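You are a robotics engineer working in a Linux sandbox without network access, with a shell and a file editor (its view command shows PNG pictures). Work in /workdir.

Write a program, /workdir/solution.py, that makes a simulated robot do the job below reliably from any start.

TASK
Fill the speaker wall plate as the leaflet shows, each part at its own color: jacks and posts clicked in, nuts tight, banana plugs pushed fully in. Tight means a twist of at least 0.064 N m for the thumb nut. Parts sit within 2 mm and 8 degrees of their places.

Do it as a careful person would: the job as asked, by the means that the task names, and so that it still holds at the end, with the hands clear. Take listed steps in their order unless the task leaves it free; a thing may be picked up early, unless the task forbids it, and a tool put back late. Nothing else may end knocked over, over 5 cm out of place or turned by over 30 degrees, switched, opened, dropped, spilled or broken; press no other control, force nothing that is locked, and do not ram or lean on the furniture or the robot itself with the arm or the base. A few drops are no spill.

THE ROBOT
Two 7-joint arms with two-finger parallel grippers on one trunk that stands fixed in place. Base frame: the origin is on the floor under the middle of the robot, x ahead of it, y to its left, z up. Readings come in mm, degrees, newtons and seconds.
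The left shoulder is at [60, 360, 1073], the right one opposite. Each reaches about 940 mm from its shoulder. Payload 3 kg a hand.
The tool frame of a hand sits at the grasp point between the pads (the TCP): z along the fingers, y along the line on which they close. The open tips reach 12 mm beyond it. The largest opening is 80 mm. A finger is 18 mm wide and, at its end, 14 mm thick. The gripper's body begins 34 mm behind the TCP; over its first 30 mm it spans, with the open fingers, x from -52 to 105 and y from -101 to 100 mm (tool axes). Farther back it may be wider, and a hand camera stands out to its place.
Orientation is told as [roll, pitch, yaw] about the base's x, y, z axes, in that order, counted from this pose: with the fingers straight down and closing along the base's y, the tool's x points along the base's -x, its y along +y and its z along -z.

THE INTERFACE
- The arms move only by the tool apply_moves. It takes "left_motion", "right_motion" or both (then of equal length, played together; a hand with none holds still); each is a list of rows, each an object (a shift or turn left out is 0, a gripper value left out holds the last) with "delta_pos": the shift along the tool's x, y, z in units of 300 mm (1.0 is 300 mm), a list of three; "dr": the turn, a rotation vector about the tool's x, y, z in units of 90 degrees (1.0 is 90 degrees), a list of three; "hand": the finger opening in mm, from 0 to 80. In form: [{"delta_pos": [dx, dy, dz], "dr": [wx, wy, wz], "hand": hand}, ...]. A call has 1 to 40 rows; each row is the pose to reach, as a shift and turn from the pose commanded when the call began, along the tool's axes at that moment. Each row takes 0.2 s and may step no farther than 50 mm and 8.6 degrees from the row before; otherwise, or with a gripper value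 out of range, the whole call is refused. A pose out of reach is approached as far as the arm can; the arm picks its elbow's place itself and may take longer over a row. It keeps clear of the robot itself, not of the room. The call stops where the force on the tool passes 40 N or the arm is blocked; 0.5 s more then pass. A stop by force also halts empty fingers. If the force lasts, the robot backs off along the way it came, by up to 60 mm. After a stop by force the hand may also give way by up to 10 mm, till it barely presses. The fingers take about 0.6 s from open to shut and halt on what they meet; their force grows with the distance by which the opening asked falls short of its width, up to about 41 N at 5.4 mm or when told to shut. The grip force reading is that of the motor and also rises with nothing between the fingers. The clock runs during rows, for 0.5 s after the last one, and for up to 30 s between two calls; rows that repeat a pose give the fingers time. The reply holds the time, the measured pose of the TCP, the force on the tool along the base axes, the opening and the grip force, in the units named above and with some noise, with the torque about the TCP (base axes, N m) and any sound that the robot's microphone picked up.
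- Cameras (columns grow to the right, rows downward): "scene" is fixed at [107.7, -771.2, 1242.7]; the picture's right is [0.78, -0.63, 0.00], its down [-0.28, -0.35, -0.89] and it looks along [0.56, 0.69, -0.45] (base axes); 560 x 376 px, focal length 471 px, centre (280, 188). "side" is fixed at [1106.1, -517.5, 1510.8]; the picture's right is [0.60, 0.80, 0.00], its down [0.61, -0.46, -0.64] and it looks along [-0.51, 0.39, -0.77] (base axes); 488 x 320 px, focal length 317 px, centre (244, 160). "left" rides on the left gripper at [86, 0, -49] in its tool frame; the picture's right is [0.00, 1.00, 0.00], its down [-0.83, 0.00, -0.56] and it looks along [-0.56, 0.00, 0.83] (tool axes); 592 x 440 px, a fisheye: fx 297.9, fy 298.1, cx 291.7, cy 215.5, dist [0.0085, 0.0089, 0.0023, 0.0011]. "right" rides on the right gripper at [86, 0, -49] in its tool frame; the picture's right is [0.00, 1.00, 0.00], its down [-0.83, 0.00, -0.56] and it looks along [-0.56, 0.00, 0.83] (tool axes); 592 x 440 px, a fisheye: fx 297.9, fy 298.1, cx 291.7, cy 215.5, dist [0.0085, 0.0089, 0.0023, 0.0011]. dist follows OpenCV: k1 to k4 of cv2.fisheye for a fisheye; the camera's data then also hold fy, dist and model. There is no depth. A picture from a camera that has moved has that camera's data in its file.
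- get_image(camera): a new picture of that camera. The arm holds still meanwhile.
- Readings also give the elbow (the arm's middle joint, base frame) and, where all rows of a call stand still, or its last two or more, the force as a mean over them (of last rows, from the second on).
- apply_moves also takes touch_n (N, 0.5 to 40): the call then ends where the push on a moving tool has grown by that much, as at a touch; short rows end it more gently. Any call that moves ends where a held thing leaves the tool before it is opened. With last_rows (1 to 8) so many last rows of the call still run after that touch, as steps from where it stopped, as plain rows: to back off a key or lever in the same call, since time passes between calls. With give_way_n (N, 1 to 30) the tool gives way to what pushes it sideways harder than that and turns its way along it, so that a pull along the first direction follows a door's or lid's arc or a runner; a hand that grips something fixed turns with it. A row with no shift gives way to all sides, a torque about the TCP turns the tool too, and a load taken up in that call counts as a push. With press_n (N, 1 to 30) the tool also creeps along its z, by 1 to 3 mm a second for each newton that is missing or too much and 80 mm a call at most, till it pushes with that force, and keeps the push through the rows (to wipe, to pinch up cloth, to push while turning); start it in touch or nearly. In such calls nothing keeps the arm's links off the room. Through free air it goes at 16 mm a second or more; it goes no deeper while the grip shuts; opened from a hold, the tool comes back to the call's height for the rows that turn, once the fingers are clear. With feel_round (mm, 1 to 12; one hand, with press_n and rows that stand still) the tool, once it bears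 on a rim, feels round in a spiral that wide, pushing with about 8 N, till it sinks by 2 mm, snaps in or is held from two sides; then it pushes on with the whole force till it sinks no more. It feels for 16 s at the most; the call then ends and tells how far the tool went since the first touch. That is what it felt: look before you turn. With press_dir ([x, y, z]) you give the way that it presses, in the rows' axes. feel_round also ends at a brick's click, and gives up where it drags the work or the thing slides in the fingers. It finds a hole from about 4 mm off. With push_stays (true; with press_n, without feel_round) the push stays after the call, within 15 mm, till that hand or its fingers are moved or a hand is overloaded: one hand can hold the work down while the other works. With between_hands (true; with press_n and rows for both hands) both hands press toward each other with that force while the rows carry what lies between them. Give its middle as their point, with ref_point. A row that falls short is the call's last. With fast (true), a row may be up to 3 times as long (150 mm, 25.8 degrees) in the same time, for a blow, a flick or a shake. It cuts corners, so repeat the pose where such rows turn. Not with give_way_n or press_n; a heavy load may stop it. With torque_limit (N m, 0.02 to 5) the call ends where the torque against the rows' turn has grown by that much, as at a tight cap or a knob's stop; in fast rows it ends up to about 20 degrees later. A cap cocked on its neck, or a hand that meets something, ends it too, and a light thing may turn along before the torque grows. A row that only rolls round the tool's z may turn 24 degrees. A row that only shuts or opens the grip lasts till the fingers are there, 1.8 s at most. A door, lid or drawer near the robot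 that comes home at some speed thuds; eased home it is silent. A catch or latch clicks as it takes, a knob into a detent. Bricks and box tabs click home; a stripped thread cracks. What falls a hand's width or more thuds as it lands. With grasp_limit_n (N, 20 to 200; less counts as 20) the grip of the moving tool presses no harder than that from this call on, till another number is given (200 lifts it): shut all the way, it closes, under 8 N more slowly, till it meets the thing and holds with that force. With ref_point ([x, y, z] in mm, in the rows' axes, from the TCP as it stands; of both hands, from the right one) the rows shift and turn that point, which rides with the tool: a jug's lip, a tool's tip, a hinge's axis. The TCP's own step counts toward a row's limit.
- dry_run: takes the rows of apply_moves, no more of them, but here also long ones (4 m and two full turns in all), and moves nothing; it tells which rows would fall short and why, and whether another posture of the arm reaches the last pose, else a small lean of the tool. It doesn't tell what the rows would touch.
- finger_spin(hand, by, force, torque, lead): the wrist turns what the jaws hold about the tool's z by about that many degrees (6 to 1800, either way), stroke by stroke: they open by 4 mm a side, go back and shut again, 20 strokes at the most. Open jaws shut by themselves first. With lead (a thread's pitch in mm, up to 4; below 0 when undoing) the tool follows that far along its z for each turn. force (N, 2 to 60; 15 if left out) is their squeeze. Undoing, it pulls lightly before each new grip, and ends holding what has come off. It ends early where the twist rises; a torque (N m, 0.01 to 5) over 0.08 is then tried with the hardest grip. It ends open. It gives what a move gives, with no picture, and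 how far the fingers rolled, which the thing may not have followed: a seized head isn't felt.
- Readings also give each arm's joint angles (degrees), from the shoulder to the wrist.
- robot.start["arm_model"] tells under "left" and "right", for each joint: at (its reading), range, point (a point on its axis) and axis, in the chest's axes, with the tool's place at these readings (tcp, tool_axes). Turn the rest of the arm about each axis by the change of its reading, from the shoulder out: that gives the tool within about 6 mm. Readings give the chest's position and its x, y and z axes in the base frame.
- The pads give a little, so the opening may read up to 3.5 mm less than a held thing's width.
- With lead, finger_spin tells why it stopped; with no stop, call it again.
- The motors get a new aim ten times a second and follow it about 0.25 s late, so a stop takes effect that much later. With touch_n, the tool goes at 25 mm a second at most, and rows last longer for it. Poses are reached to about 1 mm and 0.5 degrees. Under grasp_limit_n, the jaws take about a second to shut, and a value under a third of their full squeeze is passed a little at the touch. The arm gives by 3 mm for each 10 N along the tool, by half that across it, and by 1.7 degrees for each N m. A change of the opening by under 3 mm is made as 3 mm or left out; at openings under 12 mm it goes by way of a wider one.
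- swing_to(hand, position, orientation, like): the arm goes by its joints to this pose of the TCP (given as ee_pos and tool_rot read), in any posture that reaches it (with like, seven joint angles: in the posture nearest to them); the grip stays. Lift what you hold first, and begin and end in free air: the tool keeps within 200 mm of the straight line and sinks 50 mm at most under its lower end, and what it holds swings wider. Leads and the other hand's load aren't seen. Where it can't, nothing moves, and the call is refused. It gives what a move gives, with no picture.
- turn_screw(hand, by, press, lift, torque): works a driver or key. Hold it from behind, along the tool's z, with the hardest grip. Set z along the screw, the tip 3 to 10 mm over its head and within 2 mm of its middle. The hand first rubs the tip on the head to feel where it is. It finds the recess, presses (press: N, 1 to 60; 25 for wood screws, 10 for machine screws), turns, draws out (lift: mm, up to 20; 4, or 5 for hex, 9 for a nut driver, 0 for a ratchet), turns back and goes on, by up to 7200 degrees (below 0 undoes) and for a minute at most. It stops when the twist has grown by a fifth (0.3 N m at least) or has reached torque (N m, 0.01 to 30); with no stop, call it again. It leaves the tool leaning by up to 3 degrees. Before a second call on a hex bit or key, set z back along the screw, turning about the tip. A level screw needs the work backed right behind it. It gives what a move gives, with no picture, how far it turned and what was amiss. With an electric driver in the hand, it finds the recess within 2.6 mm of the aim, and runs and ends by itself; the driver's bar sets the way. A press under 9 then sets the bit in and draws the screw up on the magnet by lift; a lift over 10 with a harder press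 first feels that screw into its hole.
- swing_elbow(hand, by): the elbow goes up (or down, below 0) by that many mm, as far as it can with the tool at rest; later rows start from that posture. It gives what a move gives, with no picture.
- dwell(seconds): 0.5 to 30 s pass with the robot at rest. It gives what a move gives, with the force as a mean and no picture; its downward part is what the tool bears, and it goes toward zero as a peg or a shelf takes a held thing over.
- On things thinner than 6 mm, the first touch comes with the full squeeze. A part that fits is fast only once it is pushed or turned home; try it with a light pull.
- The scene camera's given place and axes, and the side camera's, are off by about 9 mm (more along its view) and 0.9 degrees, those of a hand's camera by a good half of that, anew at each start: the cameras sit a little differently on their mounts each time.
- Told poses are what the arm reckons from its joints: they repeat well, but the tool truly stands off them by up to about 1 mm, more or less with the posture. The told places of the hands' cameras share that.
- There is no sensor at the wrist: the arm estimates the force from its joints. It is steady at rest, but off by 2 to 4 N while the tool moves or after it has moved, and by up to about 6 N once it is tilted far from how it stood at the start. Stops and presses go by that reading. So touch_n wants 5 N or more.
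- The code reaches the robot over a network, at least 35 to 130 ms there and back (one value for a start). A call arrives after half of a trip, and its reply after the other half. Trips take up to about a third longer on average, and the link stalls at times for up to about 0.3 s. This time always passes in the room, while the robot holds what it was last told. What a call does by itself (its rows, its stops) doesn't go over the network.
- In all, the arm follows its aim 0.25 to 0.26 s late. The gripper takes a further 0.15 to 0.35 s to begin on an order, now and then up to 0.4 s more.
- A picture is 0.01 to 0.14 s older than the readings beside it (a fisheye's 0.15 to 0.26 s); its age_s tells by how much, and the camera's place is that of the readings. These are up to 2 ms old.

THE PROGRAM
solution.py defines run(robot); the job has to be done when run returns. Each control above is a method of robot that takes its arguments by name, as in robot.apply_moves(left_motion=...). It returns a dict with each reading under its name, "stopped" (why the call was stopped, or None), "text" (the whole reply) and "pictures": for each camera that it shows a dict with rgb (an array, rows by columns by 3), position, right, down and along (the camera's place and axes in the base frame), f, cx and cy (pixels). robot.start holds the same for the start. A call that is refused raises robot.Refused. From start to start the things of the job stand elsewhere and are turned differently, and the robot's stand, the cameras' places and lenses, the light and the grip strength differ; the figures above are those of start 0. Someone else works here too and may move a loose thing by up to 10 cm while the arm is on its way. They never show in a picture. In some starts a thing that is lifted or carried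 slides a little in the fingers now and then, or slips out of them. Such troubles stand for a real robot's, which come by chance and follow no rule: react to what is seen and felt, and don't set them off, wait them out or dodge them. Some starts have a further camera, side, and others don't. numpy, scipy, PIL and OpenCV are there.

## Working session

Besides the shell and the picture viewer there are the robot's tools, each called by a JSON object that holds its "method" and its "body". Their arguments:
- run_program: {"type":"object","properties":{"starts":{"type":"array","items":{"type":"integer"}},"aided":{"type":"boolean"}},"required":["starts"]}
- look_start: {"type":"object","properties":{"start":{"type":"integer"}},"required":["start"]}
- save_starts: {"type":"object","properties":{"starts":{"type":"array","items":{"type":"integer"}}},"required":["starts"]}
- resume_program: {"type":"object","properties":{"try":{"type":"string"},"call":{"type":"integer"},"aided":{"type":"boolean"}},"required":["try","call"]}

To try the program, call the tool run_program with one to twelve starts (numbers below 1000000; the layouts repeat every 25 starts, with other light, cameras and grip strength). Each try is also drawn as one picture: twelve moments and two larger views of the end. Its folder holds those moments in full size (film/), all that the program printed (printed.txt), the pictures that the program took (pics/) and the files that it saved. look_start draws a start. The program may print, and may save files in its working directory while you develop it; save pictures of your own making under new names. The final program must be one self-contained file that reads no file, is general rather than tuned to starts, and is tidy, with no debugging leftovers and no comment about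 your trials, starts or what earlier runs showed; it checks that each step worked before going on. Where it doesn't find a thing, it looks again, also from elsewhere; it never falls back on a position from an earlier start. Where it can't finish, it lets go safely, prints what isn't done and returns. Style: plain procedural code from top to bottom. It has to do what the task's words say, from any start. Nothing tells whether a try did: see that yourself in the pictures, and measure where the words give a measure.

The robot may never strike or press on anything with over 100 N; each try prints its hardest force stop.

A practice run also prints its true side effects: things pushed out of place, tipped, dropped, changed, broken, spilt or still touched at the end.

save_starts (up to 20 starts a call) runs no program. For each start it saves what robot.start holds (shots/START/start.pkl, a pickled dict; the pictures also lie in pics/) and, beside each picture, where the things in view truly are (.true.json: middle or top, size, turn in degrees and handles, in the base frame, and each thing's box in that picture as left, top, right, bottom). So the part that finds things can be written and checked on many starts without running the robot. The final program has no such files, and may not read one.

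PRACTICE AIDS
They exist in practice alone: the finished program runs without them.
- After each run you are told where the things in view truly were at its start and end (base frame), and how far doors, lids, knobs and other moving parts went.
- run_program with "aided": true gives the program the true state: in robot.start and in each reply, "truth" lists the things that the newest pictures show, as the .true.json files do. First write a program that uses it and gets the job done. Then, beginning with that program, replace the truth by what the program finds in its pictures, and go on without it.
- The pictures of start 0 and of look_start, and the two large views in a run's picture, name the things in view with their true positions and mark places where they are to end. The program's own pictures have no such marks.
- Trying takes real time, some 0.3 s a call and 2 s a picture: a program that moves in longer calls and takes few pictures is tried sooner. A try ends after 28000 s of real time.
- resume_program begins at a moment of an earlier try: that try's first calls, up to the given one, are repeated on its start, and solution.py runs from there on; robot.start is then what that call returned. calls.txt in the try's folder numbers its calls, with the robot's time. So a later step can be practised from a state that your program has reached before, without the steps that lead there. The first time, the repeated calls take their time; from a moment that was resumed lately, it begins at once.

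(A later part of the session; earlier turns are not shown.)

```bash
cd /workdir; cat src/10_base.py src/15_hand.py src/20_sight.py
```

```text
"""Fills a speaker wall plate: jacks, bushings, binding posts, thumb nuts, banana plugs.

Lengths are in mm, angles in degrees, forces in N. A pose is a point p and a matrix R
whose columns are the axes, both in the robot's base frame.
"""
import contextlib
import functools
import heapq
import itertools
import math
import re
from types import SimpleNamespace as Record

import cv2
import numpy as np
from scipy import ndimage
from scipy.optimize import least_squares
from scipy.spatial.transform import Rotation

# ------------------------------------------------------------------ geometry

X, Y, Z = np.eye(3)
EYE = np.eye(3)
DOWN = np.diag([-1.0, 1.0, -1.0])
norm = np.linalg.norm
cv2.setNumThreads(1)


def unit(v):
    return v / np.sqrt((v * v).sum(-1, keepdims=True) + 1e-24)


def cross(a, b):
    return a[..., [1, 2, 0]] * b[..., [2, 0, 1]] - a[..., [2, 0, 1]] * b[..., [1, 2, 0]]


def turn(vector):
    """The matrix of a rotation vector."""
    return cv2.Rodrigues(np.radians(vector, dtype=float))[0]


def turn_of(R):
    """The rotation vector of a matrix."""
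    return Rotation.from_matrix(R).as_rotvec(degrees=True)


def turn_between(R, other_R):
    return math.degrees(math.acos(max(-1, min(1, (np.vdot(R, other_R) - 1) / 2))))


def axes_from(x, z):
    z = unit(z)
    x = unit(x - z * (x @ z))
    return np.array([x, cross(z, x), z]).T


def heading(v):
    return math.degrees(math.atan2(v[1], v[0]))


def wrap(angle):
    return (angle + 180) % 360 - 180


def level(v):
    return v * [1, 1, 0]


def angle_between(a, b):
    return math.degrees(math.acos(max(-1, min(1, a @ b / math.sqrt((a @ a) * (b @ b))))))


# ------------------------------------------------------------------ the things of the job

OTHER, WHITE, BLACK, RED, GOLD, GREEN, PURPLE, BLUE, WOOD, LIT_WOOD, INK, HOLE, SHINE, TABLE = range(14)
NAMES = {WHITE: "white", BLACK: "black", RED: "red", GREEN: "green", PURPLE: "purple", BLUE: "blue"}


def box(z0, z1, half_x, half_y, colour=OTHER, x=0.0, y=0.0):
    return Record(round=False, colour=colour, centre=np.array([x, y, (z0 + z1) / 2]),
                  half=np.array([half_x, half_y, (z1 - z0) / 2]))


def rod(z0, z1, radius, colour=OTHER, x=0.0, y=0.0):
    solid = box(z0, z1, radius, radius, colour, x, y)
    solid.round = True
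    return solid


def body(solids, p, R):
    return Record(solids=solids, p=np.array(p, float), R=R)


# The kit, in its own frame: the origin is on the table under the middle of the plate.
PLATE_TOP = 44.5
JACK_HOLES = [(0, 0), (33, 0), (-33, 0)]
POST_HOLES = [(24, -52), (-24, -52), (24, 52), (-24, 52)]
PLATE = [box(38, PLATE_TOP, 57, 81.5, WHITE, 4)]
MARKS = ([rod(PLATE_TOP, PLATE_TOP + 0.02, 14.25, INK, x, y) for x, y in POST_HOLES]
         + [rod(PLATE_TOP, PLATE_TOP + 0.04, 12.05, WHITE, x, y) for x, y in POST_HOLES]
         + [box(PLATE_TOP, PLATE_TOP + 0.02, 6.9, 2.9, INK, x, y)
            for x, _ in JACK_HOLES for y in (-16, 16)])
OPENINGS = ([rod(PLATE_TOP, PLATE_TOP + 0.06, 7.1, HOLE, x, y) for x, y in POST_HOLES]
            + [box(PLATE_TOP, PLATE_TOP + 0.06, 8.3, 7.4, HOLE, x, y) for x, y in JACK_HOLES])
CRADLE = [box(0, 10, 66, 115, WOOD, 4), box(10, 38, 66, 14.5, WOOD, 4, 83.5), box(10, 38, 66, 14.5, WOOD, 4, -83.5)]
RACKS = {"bushing": box(0, 9, 16.3, 95, WOOD, -85.6, 250), "post": box(0, 19.3, 16.3, 95, WOOD, -10.4, 250),
         "jack": box(0, 11, 18.4, 75, WOOD, 64.3, 230), "plug": box(0, 19.3, 16.3, 95, WOOD, 24.4, -250)}
SLOTS = {"bushing": [(-85.6, 181 + 46 * i) for i in range(4)], "post": [(-10.6, 181 + 46 * i) for i in range(4)],
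         "jack": [(64.3, 182.5 + 47.5 * i) for i in range(3)], "plug": [(24.4, -181 - 46 * i) for i in range(4)]}
RACK_HOLES = ([rod(9, 9.06, 7.5, HOLE, *slot) for slot in SLOTS["bushing"]]
              + [rod(19.3, 19.36, 4.3, HOLE, *slot) for slot in SLOTS["post"]]
              + [box(11, 11.06, 9.3, 8.4, HOLE, *slot) for slot in SLOTS["jack"]])
RACK_TOPS = [box(2 * rack.half[2], 2 * rack.half[2] + 0.03, *rack.half[:2], LIT_WOOD, *rack.centre[:2])
             for rack in RACKS.values()]
FIXTURES = PLATE + CRADLE + list(RACKS.values())
KIT_BULK = FIXTURES + [box(0, PLATE_TOP, 57, 81.5, WHITE, 4)]  # no hand goes under the plate


def jack_shape(colour):
    solids = [box(-17, 0, 8.05, 7.1, colour), box(0, 7.9, 10.4, 9.1, colour)]
    if colour == BLUE:
        return solids + [box(7.9, 7.95, 3.7, 5.5, HOLE)]
    return solids + [rod(7.9, 16.2, 4.1, WHITE) if colour == GREEN else rod(7.9, 16, 3.6, GOLD)]


def post_shape(colour):
    return [rod(-21.6, 0, 3.4, GOLD), rod(0, 9.2, 8.6, colour), rod(9.2, 22.5, 3.8, GOLD), rod(22.5, 22.55, 2.2, HOLE)]


def bushing_shape(colour):
    return [rod(-6.2, 0, 6.2, colour), rod(0, 7.8, 10.65, colour), rod(7.8, 7.85, 3.9, HOLE)]


def nut_shape(colour):
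    return [rod(0, 15.8, 8.75, colour), rod(15.8, 16.5, 8.6, SHINE), rod(16.5, 16.55, 3.6, HOLE)]


def plug_shape(colour):
    return [rod(-19, 0, 2, GOLD), rod(0, 5, 5, GOLD), rod(5, 32, 6.2, colour)]


# The kinds of parts, in the leaflet's order. A part's origin lies on its axis, at the shoulder on which
# it rests when it is home, and z points to its top.
#   tilts: how it can rest on the table.     in_rack: the origin's height when it stands in its rack.
#   neck, waist: fingers hold it above the neck to put it in, and below the waist to hand it over.
#   seat: the origin's height over the plate when it is home. Counted from there, it meets its opening
#   at entry, is safely in at inside, and slides down to rest without force.
KINDS = {
    "jack": Record(shape=jack_shape, tilts=(0, 84, 180), in_rack=17.2, neck=2.8, waist=-1,
                   seat=0, entry=17.5, inside=9, rest=6.3),
    "bushing": Record(shape=bushing_shape, tilts=(0, 56, 90, 180), in_rack=9, neck=1.5, waist=-0.5,
                      seat=0, entry=6.2, inside=3.5, rest=0),
    "post": Record(shape=post_shape, tilts=(90,), in_rack=22, neck=11.3, waist=9,
                   seat=8.4, entry=22, inside=15, rest=2),
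    "nut": Record(shape=nut_shape, tilts=(0, 90, 180), in_rack=None, neck=7, waist=6,
                  seat=17.9, entry=13.5, inside=7, rest=3),
    "plug": Record(shape=plug_shape, tilts=(90,), in_rack=20, neck=17, waist=15,
                   seat=35, entry=19, inside=10, rest=0),
}


def skin(solid, spacing):
    """Points all over a solid's surface."""
    steps = [np.linspace(-1, 1, 2 * math.ceil(half / spacing) + 1) for half in solid.half]
    points = np.array([point for point in itertools.product(*steps) if max(map(abs, point)) == 1])
    if solid.round:
        points[:, :2] = unit(points[:, :2]) * np.abs(points[:, :2]).max(1, keepdims=True)
    return solid.centre + points * solid.half


@functools.lru_cache(None)
def model_of(kind, colour):
    solids = KINDS[kind].shape(colour)
    return Record(kind=kind, colour=colour, solids=solids, skin=np.vstack([skin(solid, 2) for solid in solids]))


def part_at(kind, colour, p, R):
    return placed(model_of(kind, colour), p, R)


def placed(thing, p, R):
    return Record(**{**vars(thing), "p": np.array(p, float), "R": R})


def carried(thing, p, R):
    """A thing whose pose is given in the frame p, R, with its pose in the base frame."""
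    return placed(thing, p + R @ thing.p, R @ thing.R)


def relative(thing, p, R):
    """A thing with its pose in the frame p, R."""
    return placed(thing, (thing.p - p) @ R, R.T @ thing.R)


def overhang(solids, up):
    """How far the solids reach below their origin, given the way up in their frame."""
    return max(solid.half[2] * abs(up[2]) - solid.centre @ up
               + (solid.half[0] * norm(up[:2]) if solid.round else solid.half[:2] @ np.abs(up[:2]))
               for solid in solids)


def middle_of(part):
    """The middle of the part's widest solid."""
    return part.p + part.R @ max(part.solids, key=lambda solid: solid.half.prod()).centre


def distance_to(thing, points):
    """How far each point is from the thing; below 0 inside it."""
    local = (points - thing.p) @ thing.R
    nearest = np.full(len(points), np.inf)
    for solid in thing.solids:
        offset = np.abs(local - solid.centre)
        if solid.round:
            offset[:, :2] = np.hypot(offset[:, 0], offset[:, 1])[:, None] * [1, 0] - [0, 1e3]
        beyond = offset - solid.half
        nearest = np.minimum(nearest, norm(np.maximum(beyond, 0), axis=1) + np.minimum(beyond.max(1), 0))
    return nearest


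# ------------------------------------------------------------------ the hand's shape

TIP = 12.3  # how far the finger tips reach beyond the tool point
PAD = 9  # half the width of a finger
WRIST = 207  # how far the wrist lies behind the tool point
PALM = [box(-115, -35, 26, 101), box(-84, -44, 13, 17, x=-40), box(-85, -44, 18, 14, x=95),
        box(-125, -80, 35, 14, x=60), rod(-260, -105, 48), rod(-290, -150, 62, x=-30)]
FINGER = [box(-6.5, TIP, PAD, 7, y=7), box(-20, -6.5, 10, 10, y=12), box(-35, -20, 10.5, 13, y=18)]
PALM_POINTS = np.vstack([skin(solid, 13 if solid.half.max() < 110 and not solid.round else 30) for solid in PALM])
FINGER_POINTS = np.vstack([skin(solid, spacing) for solid, spacing in zip(FINGER, (3.5, 7, 7))])


def hand_shape(opening):
    return PALM + [Record(**{**vars(solid), "centre": (solid.centre + opening / 2 * Y) * [1, side, 1]})
                   for solid in FINGER for side in (1, -1)]


def clearance(p, R, opening, things, floor):
    """How much room the hand has to spare in this pose, among the things and over the floor."""
    finger = FINGER_POINTS + opening / 2 * Y
    room = np.inf
    for points, needed in ((np.vstack([finger, finger * [1, -1, 1]]), 0.8), (PALM_POINTS, 4)):
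        points = points @ R.T + p
        low, high = points.min(0) - 50, points.max(0) + 50
        gaps = [distance_to(thing, points).min() for thing in things
                if not hasattr(thing, "kind") or ((thing.p > low) & (thing.p < high)).all()]
        room = min(room, min(gaps, default=np.inf) - needed)
        if points[:, 2].min() < floor + needed:
            return -math.inf
    return room


# ------------------------------------------------------------------ cameras

def view_of(picture, correction=np.zeros(6)):
    """A picture with its camera's pose, corrected by a shift and a turn in the camera's axes."""
    axes = np.stack([picture["right"], picture["down"], picture["along"]], 1).astype(float)
    view = Record(rgb=np.ascontiguousarray(picture["rgb"]), dist=picture.get("dist"),
                  focal=np.array([picture["f"], picture.get("fy", picture["f"])]),
                  centre=np.array([picture["cx"], picture["cy"]]) - 0.5,
                  told=(np.array(picture["position"], float), Rotation.from_matrix(axes).as_matrix()),
                  screens=[], tints=None)
    view.smooth = np.uint16(200 * cv2.GaussianBlur(np.sqrt(view.rgb.astype(np.float32) * 255 + 500), (0, 0), 0.6))
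    return corrected(view, correction)


def corrected(view, correction):
    eye, axes = view.told
    return Record(**{**vars(view), "eye": eye + axes @ correction[:3], "axes": axes @ turn(correction[3:])})


def project(view, points):
    x, y, z = np.moveaxis((points - view.eye) @ view.axes, -1, 0)
    if view.dist is None:
        scale = 1 / np.maximum(z, 1e-3)
    else:
        r = np.hypot(x, y) + 1e-9
        angle = np.arctan2(r, z)
        scale = angle * np.polyval([*view.dist[::-1], 1], angle * angle) / r
    return np.stack([x * scale, y * scale], -1) * view.focal + view.centre


def sample(image, pixels, how=cv2.INTER_LINEAR):
    """The image's values at a grid of pixel positions."""
    return cv2.remap(image, pixels.astype(np.float32), None, how)


def trace(eye, rays, thing, shrink=0.0):
    """For each ray: at what multiple of its length it first meets the thing, and on which colour."""
    eye, rays = (eye - thing.p) @ thing.R, thing.R.T @ rays.T + 1e-9
    depth, colour = np.full(rays.shape[1], np.inf), np.zeros(rays.shape[1], int)
    flat = rays[0] ** 2 + rays[1] ** 2
    for solid in thing.solids:
        start, half = eye - solid.centre, solid.half - shrink
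        if half[2] <= 0:
            continue
        middle, span = -start[:, None] / rays, half[:, None] / np.abs(rays)
        if solid.round:
            closest = -(start[0] * rays[0] + start[1] * rays[1]) / flat
            square = closest ** 2 - (start[0] ** 2 + start[1] ** 2 - half[0] ** 2) / flat
            middle[:2], span[:2] = closest, np.sign(square) * np.sqrt(np.abs(square))
        enter, leave = (middle - span).max(0), (middle + span).min(0)
        hit = (enter < leave) & (enter > 0) & (enter < depth)
        depth[hit], colour[hit] = enter[hit], solid.colour
    return depth, colour


def in_sight(view, points, screens=()):
    """Which points the view shows: inside its picture, and behind neither a hand nor the screens."""
    flat = points.reshape(-1, 3)
    pixels, size = project(view, flat), np.array(view.rgb.shape[1::-1])
    seen = ((pixels > 4) & (pixels < size - 5)).all(1)
    if view.dist is not None:
        seen &= norm(pixels - view.centre, axis=1) < 0.525 * size[0]
    for screen in [*view.screens, *screens]:
        seen[seen] = trace(view.eye, flat[seen] - view.eye, screen, 0.15)[0] > 1
    return seen.reshape(points.shape[:-1])


def level_grid(centre, half_x, half_y, cell, R=EYE):
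    """Points on a level plane: rows run along x, columns along y."""
    xs, ys = (np.arange(-round(half / cell), round(half / cell) + 1) * cell for half in (half_x, half_y))
    return centre + xs[:, None, None] * R[:, 0] + ys[None, :, None] * R[:, 1]


# ------------------------------------------------------------------ colours

def ramp(values, none, full):
    return np.clip((values - none) / (full - none), 0, 1)


def chroma(rgb):
    logs = np.log(rgb + 12)
    return logs - logs.mean(-1, keepdims=True)


def balance(view, kit):
    """What white and the table look like to this camera, from a view of the plate."""
    def median(points, screens):
        return np.median(sample(view.rgb, project(view, points))[in_sight(view, points, screens)], 0)

    white = median(level_grid(kit.p + PLATE_TOP * Z, 50, 78, 4, kit.R), [])
    table = median(level_grid(kit.p, 130, 180, 6, kit.R), [body(FIXTURES, kit.p, kit.R)])
    return np.r_[white / white.mean(), chroma(table * white.mean() / white)]


def tint(view, light):
    """Gives the view a map for each colour: how well each pixel shows it, from 0 to 1."""
    rgb = (cv2.GaussianBlur(view.rgb.astype(np.float32), (0, 0), 0.7) / light[:3]).astype(np.float32)
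    hue, rich, bright = cv2.split(cv2.cvtColor(rgb + 5, cv2.COLOR_RGB2HSV))

    def shade(middle, width, least):
        return ramp(np.abs(wrap(hue - middle)), width + 9, width) * ramp(rich, least - 0.12, least) * ramp(bright, 16, 32)

    maps = np.zeros((TABLE + 1, *hue.shape), np.float32)
    table_hue = cv2.cvtColor(np.exp(light[None, None, 3:]).astype(np.float32), cv2.COLOR_RGB2HSV)[0, 0]
    maps[BLUE] = shade(219, 14, 0.57 if abs(table_hue[0] - 219) > 30 else max(0.5, table_hue[1] + 0.24))
    maps[TABLE] = ramp(norm(chroma(rgb) - light[3:], axis=2), 0.22, 0.12) * ramp(bright, 22, 42) * (1 - maps[BLUE])
    maps[RED] = shade(2, 12, 0.5)
    maps[GREEN] = shade(135, 28, 0.38)
    maps[PURPLE] = shade(268, 20, 0.4)
    maps[GOLD] = shade(43, 15, 0.33) * ramp(bright, 25, 55)
    maps[WOOD] = shade(40, 12, 0.18) * ramp(rich + bright / 1100, 0.8, 0.68)
    maps[LIT_WOOD] = maps[WOOD] * ramp(bright, 70, 110)
    maps[WHITE] = ramp(rich, 0.24, 0.14) * ramp(bright, 70, 130)
    maps[SHINE] = np.maximum(maps[GOLD], ramp(rich, 0.5, 0.3) * ramp(rgb[..., 0], 200, 235))
    coloured = maps[[TABLE, RED, GREEN, PURPLE, BLUE]].max(0)
    maps[BLACK] = ramp(bright, 120, 80) * (1 - np.maximum(coloured, maps[GOLD] * ramp(bright, 45, 80)))
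    maps[HOLE] = ramp(bright, 150, 80) * (1 - maps[[GREEN, PURPLE, BLUE]].max(0))
    maps[INK] = ramp(rgb.min(2), 250, 60)
    view.tints = np.uint8(maps * 255 + 0.5)
    return view


def tints_at(view, pixels):
    return np.stack([sample(tint, pixels) for tint in view.tints]) / np.float32(255)


# ------------------------------------------------------------------ fitting shapes to edges

def outline(thing, eye, spacing=1.5):
    """Points on the thing's edges and contours as seen from the eye, with their tangents."""
    eye = (eye - thing.p) @ thing.R
    points, tangents = [], []

    def line(middle, axis, half):
        count = int(min(2 * half / spacing, 16))
        steps = (np.arange(count) - (count - 1) / 2) * 1.8 * half / max(count, 1)
        points.append(middle + steps[:, None] * EYE[axis])
        tangents.append(np.tile(EYE[axis], (count, 1)))

    for solid in thing.solids:
        centre, half = solid.centre, solid.half
        levels = (1, -1) if half[2] > 0.1 else (1,)
        if solid.round:
            count = int(np.clip(2 * np.pi * half[0] / spacing, 10, 32))
            angles = np.arange(count) * 2 * np.pi / count
            spokes = np.stack([np.cos(angles), np.sin(angles), 0 * angles], 1)
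            for side in levels:
                points.append(centre + half[0] * spokes + side * half[2] * Z)
                tangents.append(cross(Z, spokes))
            away = level(eye - centre)
            aside = math.degrees(math.acos(min(1, half[0] / (norm(away) + 1e-9))))
            for side in (1, -1):
                line(centre + half[0] * turn(side * aside * Z) @ unit(away), 2, half[2])
        else:
            for i in (1, -1):
                for j in levels:
                    line(centre + half * [0, i, j], 0, half[0])
                    line(centre + half * [i, 0, j], 1, half[1])
                    line(centre + half * [i, j, 0], 2, half[2])
    return np.vstack(points), np.vstack(tangents)


def find_edges(view, thing, reach, screens=()):
    """Searches the picture across each visible edge of the thing, up to reach pixels either way.

    Gives the edge points in the thing's frame, the pixels found for them, the directions
    across the edges, and how clear each edge is (0 to 1).
    """
    local, tangents = outline(thing, view.eye)
    points, tangents = local @ thing.R.T + thing.p, tangents @ thing.R.T
    seen = in_sight(view, points, [thing, *screens])
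    local, points, tangents = local[seen], points[seen], tangents[seen]
    if not len(points):
        return local, np.zeros((0, 2)), np.zeros((0, 2)), np.zeros(0)
    rays = points - view.eye
    aside = 0.2 * unit(cross(tangents, rays))
    before, after = (trace(view.eye, rays + side * aside, thing)[1] for side in (-1, 1))
    pixels = project(view, points)
    along = unit(project(view, points + 0.1 * tangents) - pixels)
    across = project(view, points + aside) - pixels
    across = unit(across - along * (across * along).sum(1, keepdims=True))

    steps = np.arange(-reach - 2, reach + 2.01, 0.25)
    lines = pixels[:, None] + steps[:, None] * across[:, None]
    rows = np.arange(len(lines))
    slope = norm(ndimage.gaussian_filter1d(sample(view.smooth, lines, cv2.INTER_CUBIC) / 50, 2, 1, 1), axis=2)
    tints = tints_at(view, lines)
    change = 12 * ndimage.gaussian_filter1d(tints[after, rows] - tints[before, rows], 4, 1, 1)
    fitting = np.where((before == after)[:, None], 0.3, np.clip(change, 0, 1))
    merit = np.minimum(slope / 25, 1.5) * fitting * np.exp(-0.5 * (steps / reach) ** 2)
    peak = np.zeros(slope.shape, bool)
    peak[:, 4:-4] = ((slope >= np.roll(slope, 1, 1)) & (slope > np.roll(slope, -1, 1)))[:, 4:-4]
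    best = np.clip((merit * peak).argmax(1), 1, len(steps) - 2)
    left, top, right = (slope[rows, best + i] for i in (-1, 0, 1))
    offset = steps[best] + 0.125 * np.clip((left - right) / (left - 2 * top + right - 1e-9), -1, 1)
    return local, pixels + offset[:, None] * across, across, np.minimum(3 * (merit * peak)[rows, best], 1)


def edge_errors(view, p, R, edges):
    local, pixels, across, clearness = edges
    return ((project(view, local @ R.T + p) - pixels) * across).sum(1) * clearness


def settle(thing, views, spread, reaches=(4, 3, 2, 1.5), screens=(), frame=EYE):
    """The thing, moved until its edges lie on those in the views.

    spread tells how far it may plausibly shift along, and turn about, the frame's axes.
    The result's match is the share of its edges that were found where they belong.
    """
    spread = np.array(spread, float)

    def moved(x):
        step = x * spread
        return thing.p + frame @ step[:3], turn(frame @ step[3:]) @ thing.R

    def errors(x):
        p, R = moved(x)
        return np.concatenate([edge_errors(view, p, R, found) for view, found in zip(views, edges)])

    def softened(x):
        e = errors(x) / (0.3 * reach)
        return np.r_[1.5 * x, np.sign(e) * np.sqrt(np.log1p(e * e))]

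    x = np.zeros(6)
    for reach in reaches:
        edges = [find_edges(view, body(thing.solids, *moved(x)), reach, screens) for view in views]
        x = least_squares(softened, x, max_nfev=8).x
    clearness = np.concatenate([found[3] for found in edges])
    close = np.abs(errors(x)) < 0.8 * clearness
    p, R = moved(x)
    return Record(**{**vars(thing), "p": p, "R": R, "match": (clearness * close).sum() / max(len(close), 20)})
```

```bash
cd /workdir; cat src/30_plate.py src/40_parts.py
```

```text
# ------------------------------------------------------------------ finding the plate

def plate_pattern(yaw, cell):
    """The plate and its cradle as seen from straight above, in rough colours."""
    kit = body(PLATE + CRADLE + MARKS + OPENINGS, np.zeros(3), turn(yaw * Z))
    fine = level_grid(PLATE_TOP * Z, 60, 90, cell / 3)
    colours = trace(1e5 * Z, fine.reshape(-1, 3) - 1e5 * Z, kit)[1].reshape(fine.shape[:2])
    shades = np.full(TABLE + 1, 0.3, np.float32)
    shades[[WHITE, WOOD, HOLE]] = 1.0, 0.55, 0.1
    return cv2.blur(shades[colours], (3, 3))[::3, ::3]


def match_plate(view, centre, half, heights, patterns, cell):
    """The best place for the plate in one view: its score, the kit's origin and its yaw."""
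    pale = cv2.GaussianBlur(view.rgb.min(2).astype(np.float32), (0, 0), 0.7)
    best = (0.0, None, None)
    for height in heights:
        grid = level_grid(level(centre) + (height + PLATE_TOP) * Z, half + 60, half + 90, cell)
        above = sample(pale, project(view, grid))
        above += 8 * (np.indices(above.shape).sum(0) % 2)  # keeps blank areas from matching
        for yaw, pattern in patterns.items():
            scores = cv2.matchTemplate(above, pattern, cv2.TM_CCOEFF_NORMED)
            row, column = np.unravel_index(scores.argmax(), scores.shape)
            if scores[row, column] > best[0]:
                middle = grid[row + pattern.shape[0] // 2, column + pattern.shape[1] // 2]
                best = (scores[row, column], middle - PLATE_TOP * Z, yaw)
    return best


def fit_marks(view, kit, reaches=(4, 3, 2, 1.5), spread=(9, 9, 9, 3, 3, 3), screens=()):
    """The kit's pose as the printed marks on the plate give it in one view."""
    marks = body(MARKS + [box(PLATE_TOP - 0.1, PLATE_TOP, 500, 500, WHITE)], kit.p, kit.R)
    return settle(marks, [view], spread, reaches, screens)


def calibrate(sightings, table_height=None):
    """The kit's pose and each hand camera's correction that best explain all sightings of the marks.

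    A sighting is a hand, its view and the marks' pose in that view.
    """
    hands = sorted({hand for hand, _, _ in sightings})
    edges = [find_edges(view, marks, 1.5) for _, view, marks in sightings]
    first = sightings[0][2]
    mount = np.array([4, 4, 7, 0.4, 0.4, 0.4])
    wobble = np.array([0.4, 0.4, 0.4, 0.06, 0.06, 0.06])

    def unpack(x):
        corrections = dict(zip(hands, x[4:4 + 6 * len(hands)].reshape(-1, 6) * mount))
        p = first.p + x[:3] if table_height is None else level(first.p + x[:3]) + table_height * Z
        return (p, turn((heading(first.R[:, 0]) + x[3]) * Z), corrections,
                x[4 + 6 * len(hands):].reshape(-1, 6) * wobble)

    def errors(x):
        p, R, corrections, wobbles = unpack(x)
        return np.concatenate([x[4:]] + [
            1.5 * edge_errors(corrected(view, corrections[hand] + off), p, R, found)
            for (hand, view, _), found, off in zip(sightings, edges, wobbles)])

    x = least_squares(errors, np.zeros(4 + 6 * len(hands) + 6 * len(sightings)), loss="soft_l1", f_scale=2).x
    p, R, corrections, _ = unpack(x)
    return body(KIT_BULK, p, R), corrections


# ------------------------------------------------------------------ finding the parts

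LEAFLET_WIDTH, LEAFLET_LEAN = 405, 27
LOOK_ALIKES = {GOLD: [WOOD, LIT_WOOD], SHINE: [WOOD, LIT_WOOD, WHITE], WHITE: [WHITE], BLACK: [HOLE, INK], HOLE: [HOLE]}


def ground(kit, points):
    """The height of the kit's top surface over the table, at each point."""
    local = (points - kit.p) @ kit.R
    height = np.zeros(points.shape[:-1])
    for solid in FIXTURES:
        over = (np.abs(local - solid.centre) < solid.half)[..., :2].all(-1)
        height = np.maximum(height, over * (solid.centre[2] + solid.half[2]))
    return height


def evidence(view, grid, scenery):
    """For each colour, how much the view speaks for it and against the scenery at the grid's points.

    Also gives how much it could speak for it at most, and how deep the scenery lies along the rays to it.
    """
    rays = grid.reshape(-1, 3) - view.eye
    depth, behind = np.full(len(rays), np.inf), np.full(len(rays), TABLE)
    for thing in scenery:
        reached, colour = trace(view.eye, rays, thing)
        behind, depth = np.where(reached < depth, colour, behind), np.minimum(depth, reached)
    depth, behind = depth.reshape(grid.shape[:2]), behind.reshape(1, *grid.shape[:2])
    tints = tints_at(view, project(view, grid))
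    seen = in_sight(view, grid) & (depth > 1)
    telling = np.ones(tints.shape, np.float32) * seen
    for colour, alike in LOOK_ALIKES.items():
        telling[colour] *= np.where(np.isin(behind[0], alike), 0.3, 1)
    return (tints - np.maximum(np.take_along_axis(tints, behind, 0), 0.3 * (1 - tints))) * seen, telling, depth


def table_map(views, grid, screens):
    """Where some view shows bare table at the grid's points, how white the rest is, and what is seen at all."""
    bare, white, count = 0, 0, 0
    for view in views:
        seen = in_sight(view, grid, screens) & (unit(view.eye - grid)[..., 2] > 0.4)
        tints = tints_at(view, project(view, grid)) * seen
        bare = np.maximum(bare, cv2.blur(tints[TABLE], (2, 2)))
        white, count = white + tints[WHITE], count + seen
    return bare > 0.6, white / np.maximum(count, 1), count > 0


def largest(mask):
    labels, count = ndimage.label(mask)
    return labels == 1 + np.bincount(labels.ravel(), minlength=2)[1:].argmax()


def find_leaflet(grid, bare, white, kit):
    """The leaflet as a slab that leans back from its foot, the long straight front of a white area."""
    sheet = ~bare & (white > 0.5) & ((grid - kit.p) @ kit.R[:, 0] > 75)
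    fronts = grid[1:][sheet[1:] & ndimage.binary_dilation(bare, iterations=1)[:-1] & ~sheet[:-1]]
    best = fronts[:0]
    for yaw in np.arange(-25, 25.1, 1.0) if len(fronts) else []:
        depth = fronts @ turn(yaw * Z) @ kit.R[:, 0]
        near = np.abs(depth - depth[:, None]) < 3.5
        row = fronts[near[near.sum(1).argmax()]]
        best = row if len(row) > len(best) else best
    if len(best) < 30:
        return []
    along = np.linalg.svd(best - best.mean(0))[2][0]
    along *= np.sign(along @ kit.R[:, 1])
    ends = np.sort((best - best.mean(0)) @ along)[[1, -2]]
    half = max(np.ptp(ends), 2 * LEAFLET_WIDTH - np.ptp(ends)) / 2 + 8
    R = axes_from(cross(along, Z), Z) @ turn(LEAFLET_LEAN * Y)
    return [body([box(-10, 285, 60, half, WHITE, 58)], best.mean(0) + along * ends.mean(), R)]


def surroundings(views, kit):
    """The table's extent in the kit's frame, and everything bulky that stands on it."""
    cell = 4
    grid = level_grid(kit.p + kit.R @ [60, -40, 0], 380, 520, cell, kit.R)
    bare, white, _ = table_map(views, grid, [kit])
    bulky = find_leaflet(grid, bare, white, kit)
    bare, _, seen = table_map(views, grid, [kit, *bulky])
    top = (grid[largest(ndimage.binary_opening(bare, iterations=2))] - kit.p) @ kit.R
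    low, high = np.percentile(top[:, :2], [0.1, 99.9], axis=0)
    local = ((grid - kit.p) @ kit.R)[..., :2]
    taken = seen & ~bare & ((local > low + cell) & (local < high - cell)).all(-1)
    labels, count = ndimage.label(ndimage.binary_opening(taken, np.ones((8, 8))))
    for label in range(1, count + 1):
        patch = ndimage.binary_dilation(labels == label, iterations=3, mask=taken)
        (x, y), sides, yaw = cv2.minAreaRect(local[patch].astype(np.float32))
        height = 45 if max(sides) < 120 else 110
        bulky.append(body([box(0, height, sides[0] / 2 + cell, sides[1] / 2 + cell)],
                          kit.p + kit.R @ [x, y, 0], kit.R @ turn(yaw * Z)))
    return (low, high), bulky


def likely_places(views, kit, scenery, region, colours):
    """Places in the region (a level grid) where the views agree on a spot of one of the colours."""
    grid = region + (ground(kit, region)[..., None] + 10) * Z
    total, count = 0, 0.1
    for view in views:
        maps, telling, _ = evidence(view, grid, scenery)
        weight = np.minimum((250 * unit(view.eye - grid)[..., 2] / norm(grid - view.eye, axis=2)) ** 4, 2)
        total, count = total + maps * weight, count + telling[OTHER] * weight
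    cell = norm(region[0, 0] - region[0, 1])
    for colour in colours:
        mean = np.maximum(total[colour] / count, 0)
        wide = ndimage.gaussian_filter(mean, 16 / cell)
        spots = ndimage.gaussian_filter(mean, 3.5 / cell) - wide
        peaks = (spots == ndimage.maximum_filter(spots, int(24 / cell))) & (spots > 0.16) & (spots > 1.3 * wide)
        for row, column in sorted(np.argwhere(peaks), key=lambda at: -spots[tuple(at)])[:30]:
            yield colour, grid[row, column]


def resting_poses(kind, colour, place, kit):
    """The ways in which a part can rest with its middle at this place."""
    poses = []
    for tilt in KINDS[kind].tilts:
        yaws = range(0, 360, 15) if tilt % 180 else range(0, 90, 15) if kind == "jack" else [0]
        for yaw in yaws:
            part = part_at(kind, colour, place, turn(yaw * Z) @ turn(tilt * Y))
            height = kit.p[2] + ground(kit, place) + overhang(part.solids, part.R[2])
            poses.append(placed(part, level(2 * place - middle_of(part)) + height * Z, part.R))
    return poses


def rack_places(kit, kind):
    return [kit.p + kit.R @ [*slot, KINDS[kind].in_rack] for slot in SLOTS.get(kind, [])]


def is_racked(kit, part):
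    return part.R[2, 2] > 0.9 and any(norm(part.p - p) < 5 for p in rack_places(kit, part.kind))


def correlate(image, mask):
    """The image's sum under the mask, for each place that the mask can have on it."""
    shifts = np.subtract(image.shape, mask.shape) + 1
    return np.lib.stride_tricks.sliding_window_view(image, shifts)[mask].sum(0)


def weigh(guesses, views, kit, scenery, reach):
    """The guesses, each shifted sideways by up to reach to where the views support it best; the best first.

    A guess's support is the area that speaks for it, its share how much of each main colour is there.
    """
    cell = 1.5
    margin = round(reach / cell)
    middle = np.mean([middle_of(guess) for guess in guesses], 0)
    middle[2] = max(middle[2], kit.p[2] + ground(kit, middle) + 8)
    grid = level_grid(middle, 33 + margin * cell, 33 + margin * cell, cell)
    inner = np.s_[margin:len(grid) - margin, margin:len(grid) - margin]
    sights = [evidence(view, grid, scenery) for view in views]
    weighed = []
    for guess in guesses:
        found, area, spill = {}, {}, 0
        for view, (maps, telling, behind) in zip(views, sights):
            depth, colours = (a.reshape(grid[inner].shape[:2]) for a in
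                              trace(view.eye, grid[inner].reshape(-1, 3) - view.eye, guess))
            slant = unit(view.eye - guess.p)[2] * cell ** 2
            for colour in {solid.colour for solid in guess.solids}:
                mask = (colours == colour) & (depth < behind[inner])
                found[colour] = found.get(colour, 0) + slant * correlate(maps[colour], mask)
                area[colour] = area.get(colour, 0) + slant * telling[colour][inner][mask].sum()
            halo = cv2.dilate(np.uint8(colours > 0), np.ones((7, 7))) > (colours > 0)
            spill = spill + slant * correlate(np.maximum(maps[guess.colour], 0), halo)
        support = sum(found.values()) - 0.5 * spill
        at = np.unravel_index(support.argmax(), support.shape)
        whole = sum(area.values()) + 1e-6
        shifted = placed(guess, guess.p + cell * np.array([at[0] - margin, at[1] - margin, 0]), guess.R)
        shifted.support = support[at] / len(views)
        shifted.share = min([support[at] / whole] + [0.25 + found[c][at] / area[c] for c in area if area[c] > 0.2 * whole])
        weighed.append(shifted)
    return sorted(weighed, key=lambda guess: -guess.support)


def closest_views(views, place, scenery, count=3):
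    seeing = [view for view in views if in_sight(view, place + 6 * np.array([X, -X, Y, -Y]), scenery).all()]
    return sorted(seeing, key=lambda view: norm(view.eye - place) / unit(view.eye - place)[2])[:count]


def refine(part, views, kit, scenery):
    """The part with its pose fitted to its edges. Unless it leans on the kit, it rests as it was guessed to."""
    if is_racked(kit, part):
        return settle(part, views, (2, 2, 0.4, 1, 1, 3), screens=scenery)
    sway = 2 if part.kind == "jack" and abs(part.R[2, 2]) < 0.9 else 0.4
    part = settle(part, views, (3, 3, 0.2, sway, sway, 8), screens=scenery)
    if distance_to(kit, part.skin @ part.R.T + part.p).min() < -1:
        part = settle(part, views, (2, 2, 1, 6, 6, 4), screens=scenery)
    return part


def decide(guesses, views, kit, scenery):
    """Of the best guesses that differ in their axes, the one that colours and edges together bear out."""
    rivals = []
    for guess in guesses:
        if guess.support > 0.7 * guesses[0].support and len(rivals) < 5 and all(
                angle_between(guess.R[:, 2], rival.R[:, 2]) > 50 for rival in rivals):
            rivals.append(guess)
    rivals = weigh([refine(rival, views, kit, scenery) for rival in rivals], views, kit, scenery, 0)

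    def merit(part):
        unsteady = part.R[2, 2] < -0.9 or (part.kind in ("bushing", "nut") and part.R[2, 2] < 0.9)
        return part.match + part.support / rivals[0].support - 0.08 * unsteady

    decide.rivals = [(merit(r), r) for r in rivals]  #D
    return max(rivals, key=merit)


def without_rivals(parts):
    """The parts, the best borne out first, less those that would lie inside a better one."""
    kept = []
    for part in sorted(parts, key=lambda part: -part.share - 2 * part.match):
        points = np.vstack([part.skin @ part.R.T + part.p, middle_of(part)])
        if all(distance_to(each, points).min() > -2.5 for each in kept):
            kept.append(part)
    return kept


def detect(views, kit, scenery, low, high, wanted):
    """The loose parts that the views show between two corners, given in the kit's frame.

    wanted holds the pairs of kind and colour to look for.
    """
    def inside(place):
        local = ((place - kit.p) @ kit.R)[:2]
        return ((local > low) & (local < high)).all()

    region = level_grid(kit.p + kit.R @ [*(low + high) / 2, 0], *(high - low) / 2 + 8, 2.5, kit.R)
    colours = {colour for _, colour in wanted} | ({SHINE} if any(kind == "nut" for kind, _ in wanted) else set())
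    options = [([part_at(kind, colour, p, kit.R)], 1.5) for kind, colour in wanted
               for p in rack_places(kit, kind) if inside(p)]
    options += [(resting_poses(kind, colour, place, kit), 9)
                for spot, place in likely_places(views, kit, scenery, region, colours) if inside(place)
                for kind, colour in wanted if colour == spot or (kind, spot) == ("nut", SHINE)]
    candidates = []
    for poses, reach in options:
        near = closest_views(views, middle_of(poses[0]) + 6 * Z, scenery)
        if near:
            candidates.append((weigh(poses, near, kit, scenery, reach), near))
    parts = []
    for guesses, near in sorted(candidates, key=lambda pair: -pair[0][0].support * max(pair[0][0].share, 0)):
        best = guesses[0]
        apart = all(distance_to(part, middle_of(best)[None])[0] > 4 for part in parts)
        if inside(middle_of(best)) and (best.share > 0.2 if is_racked(kit, best) else best.share > 0.3 and apart):
            parts.append(decide(guesses, near, kit, scenery))
            parts[-1].rivals = decide.rivals  #D
    detect.guesses = [(g[0], near) for g, near in candidates]  #D
    detect.all = parts  #D
    return without_rivals(parts)
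```

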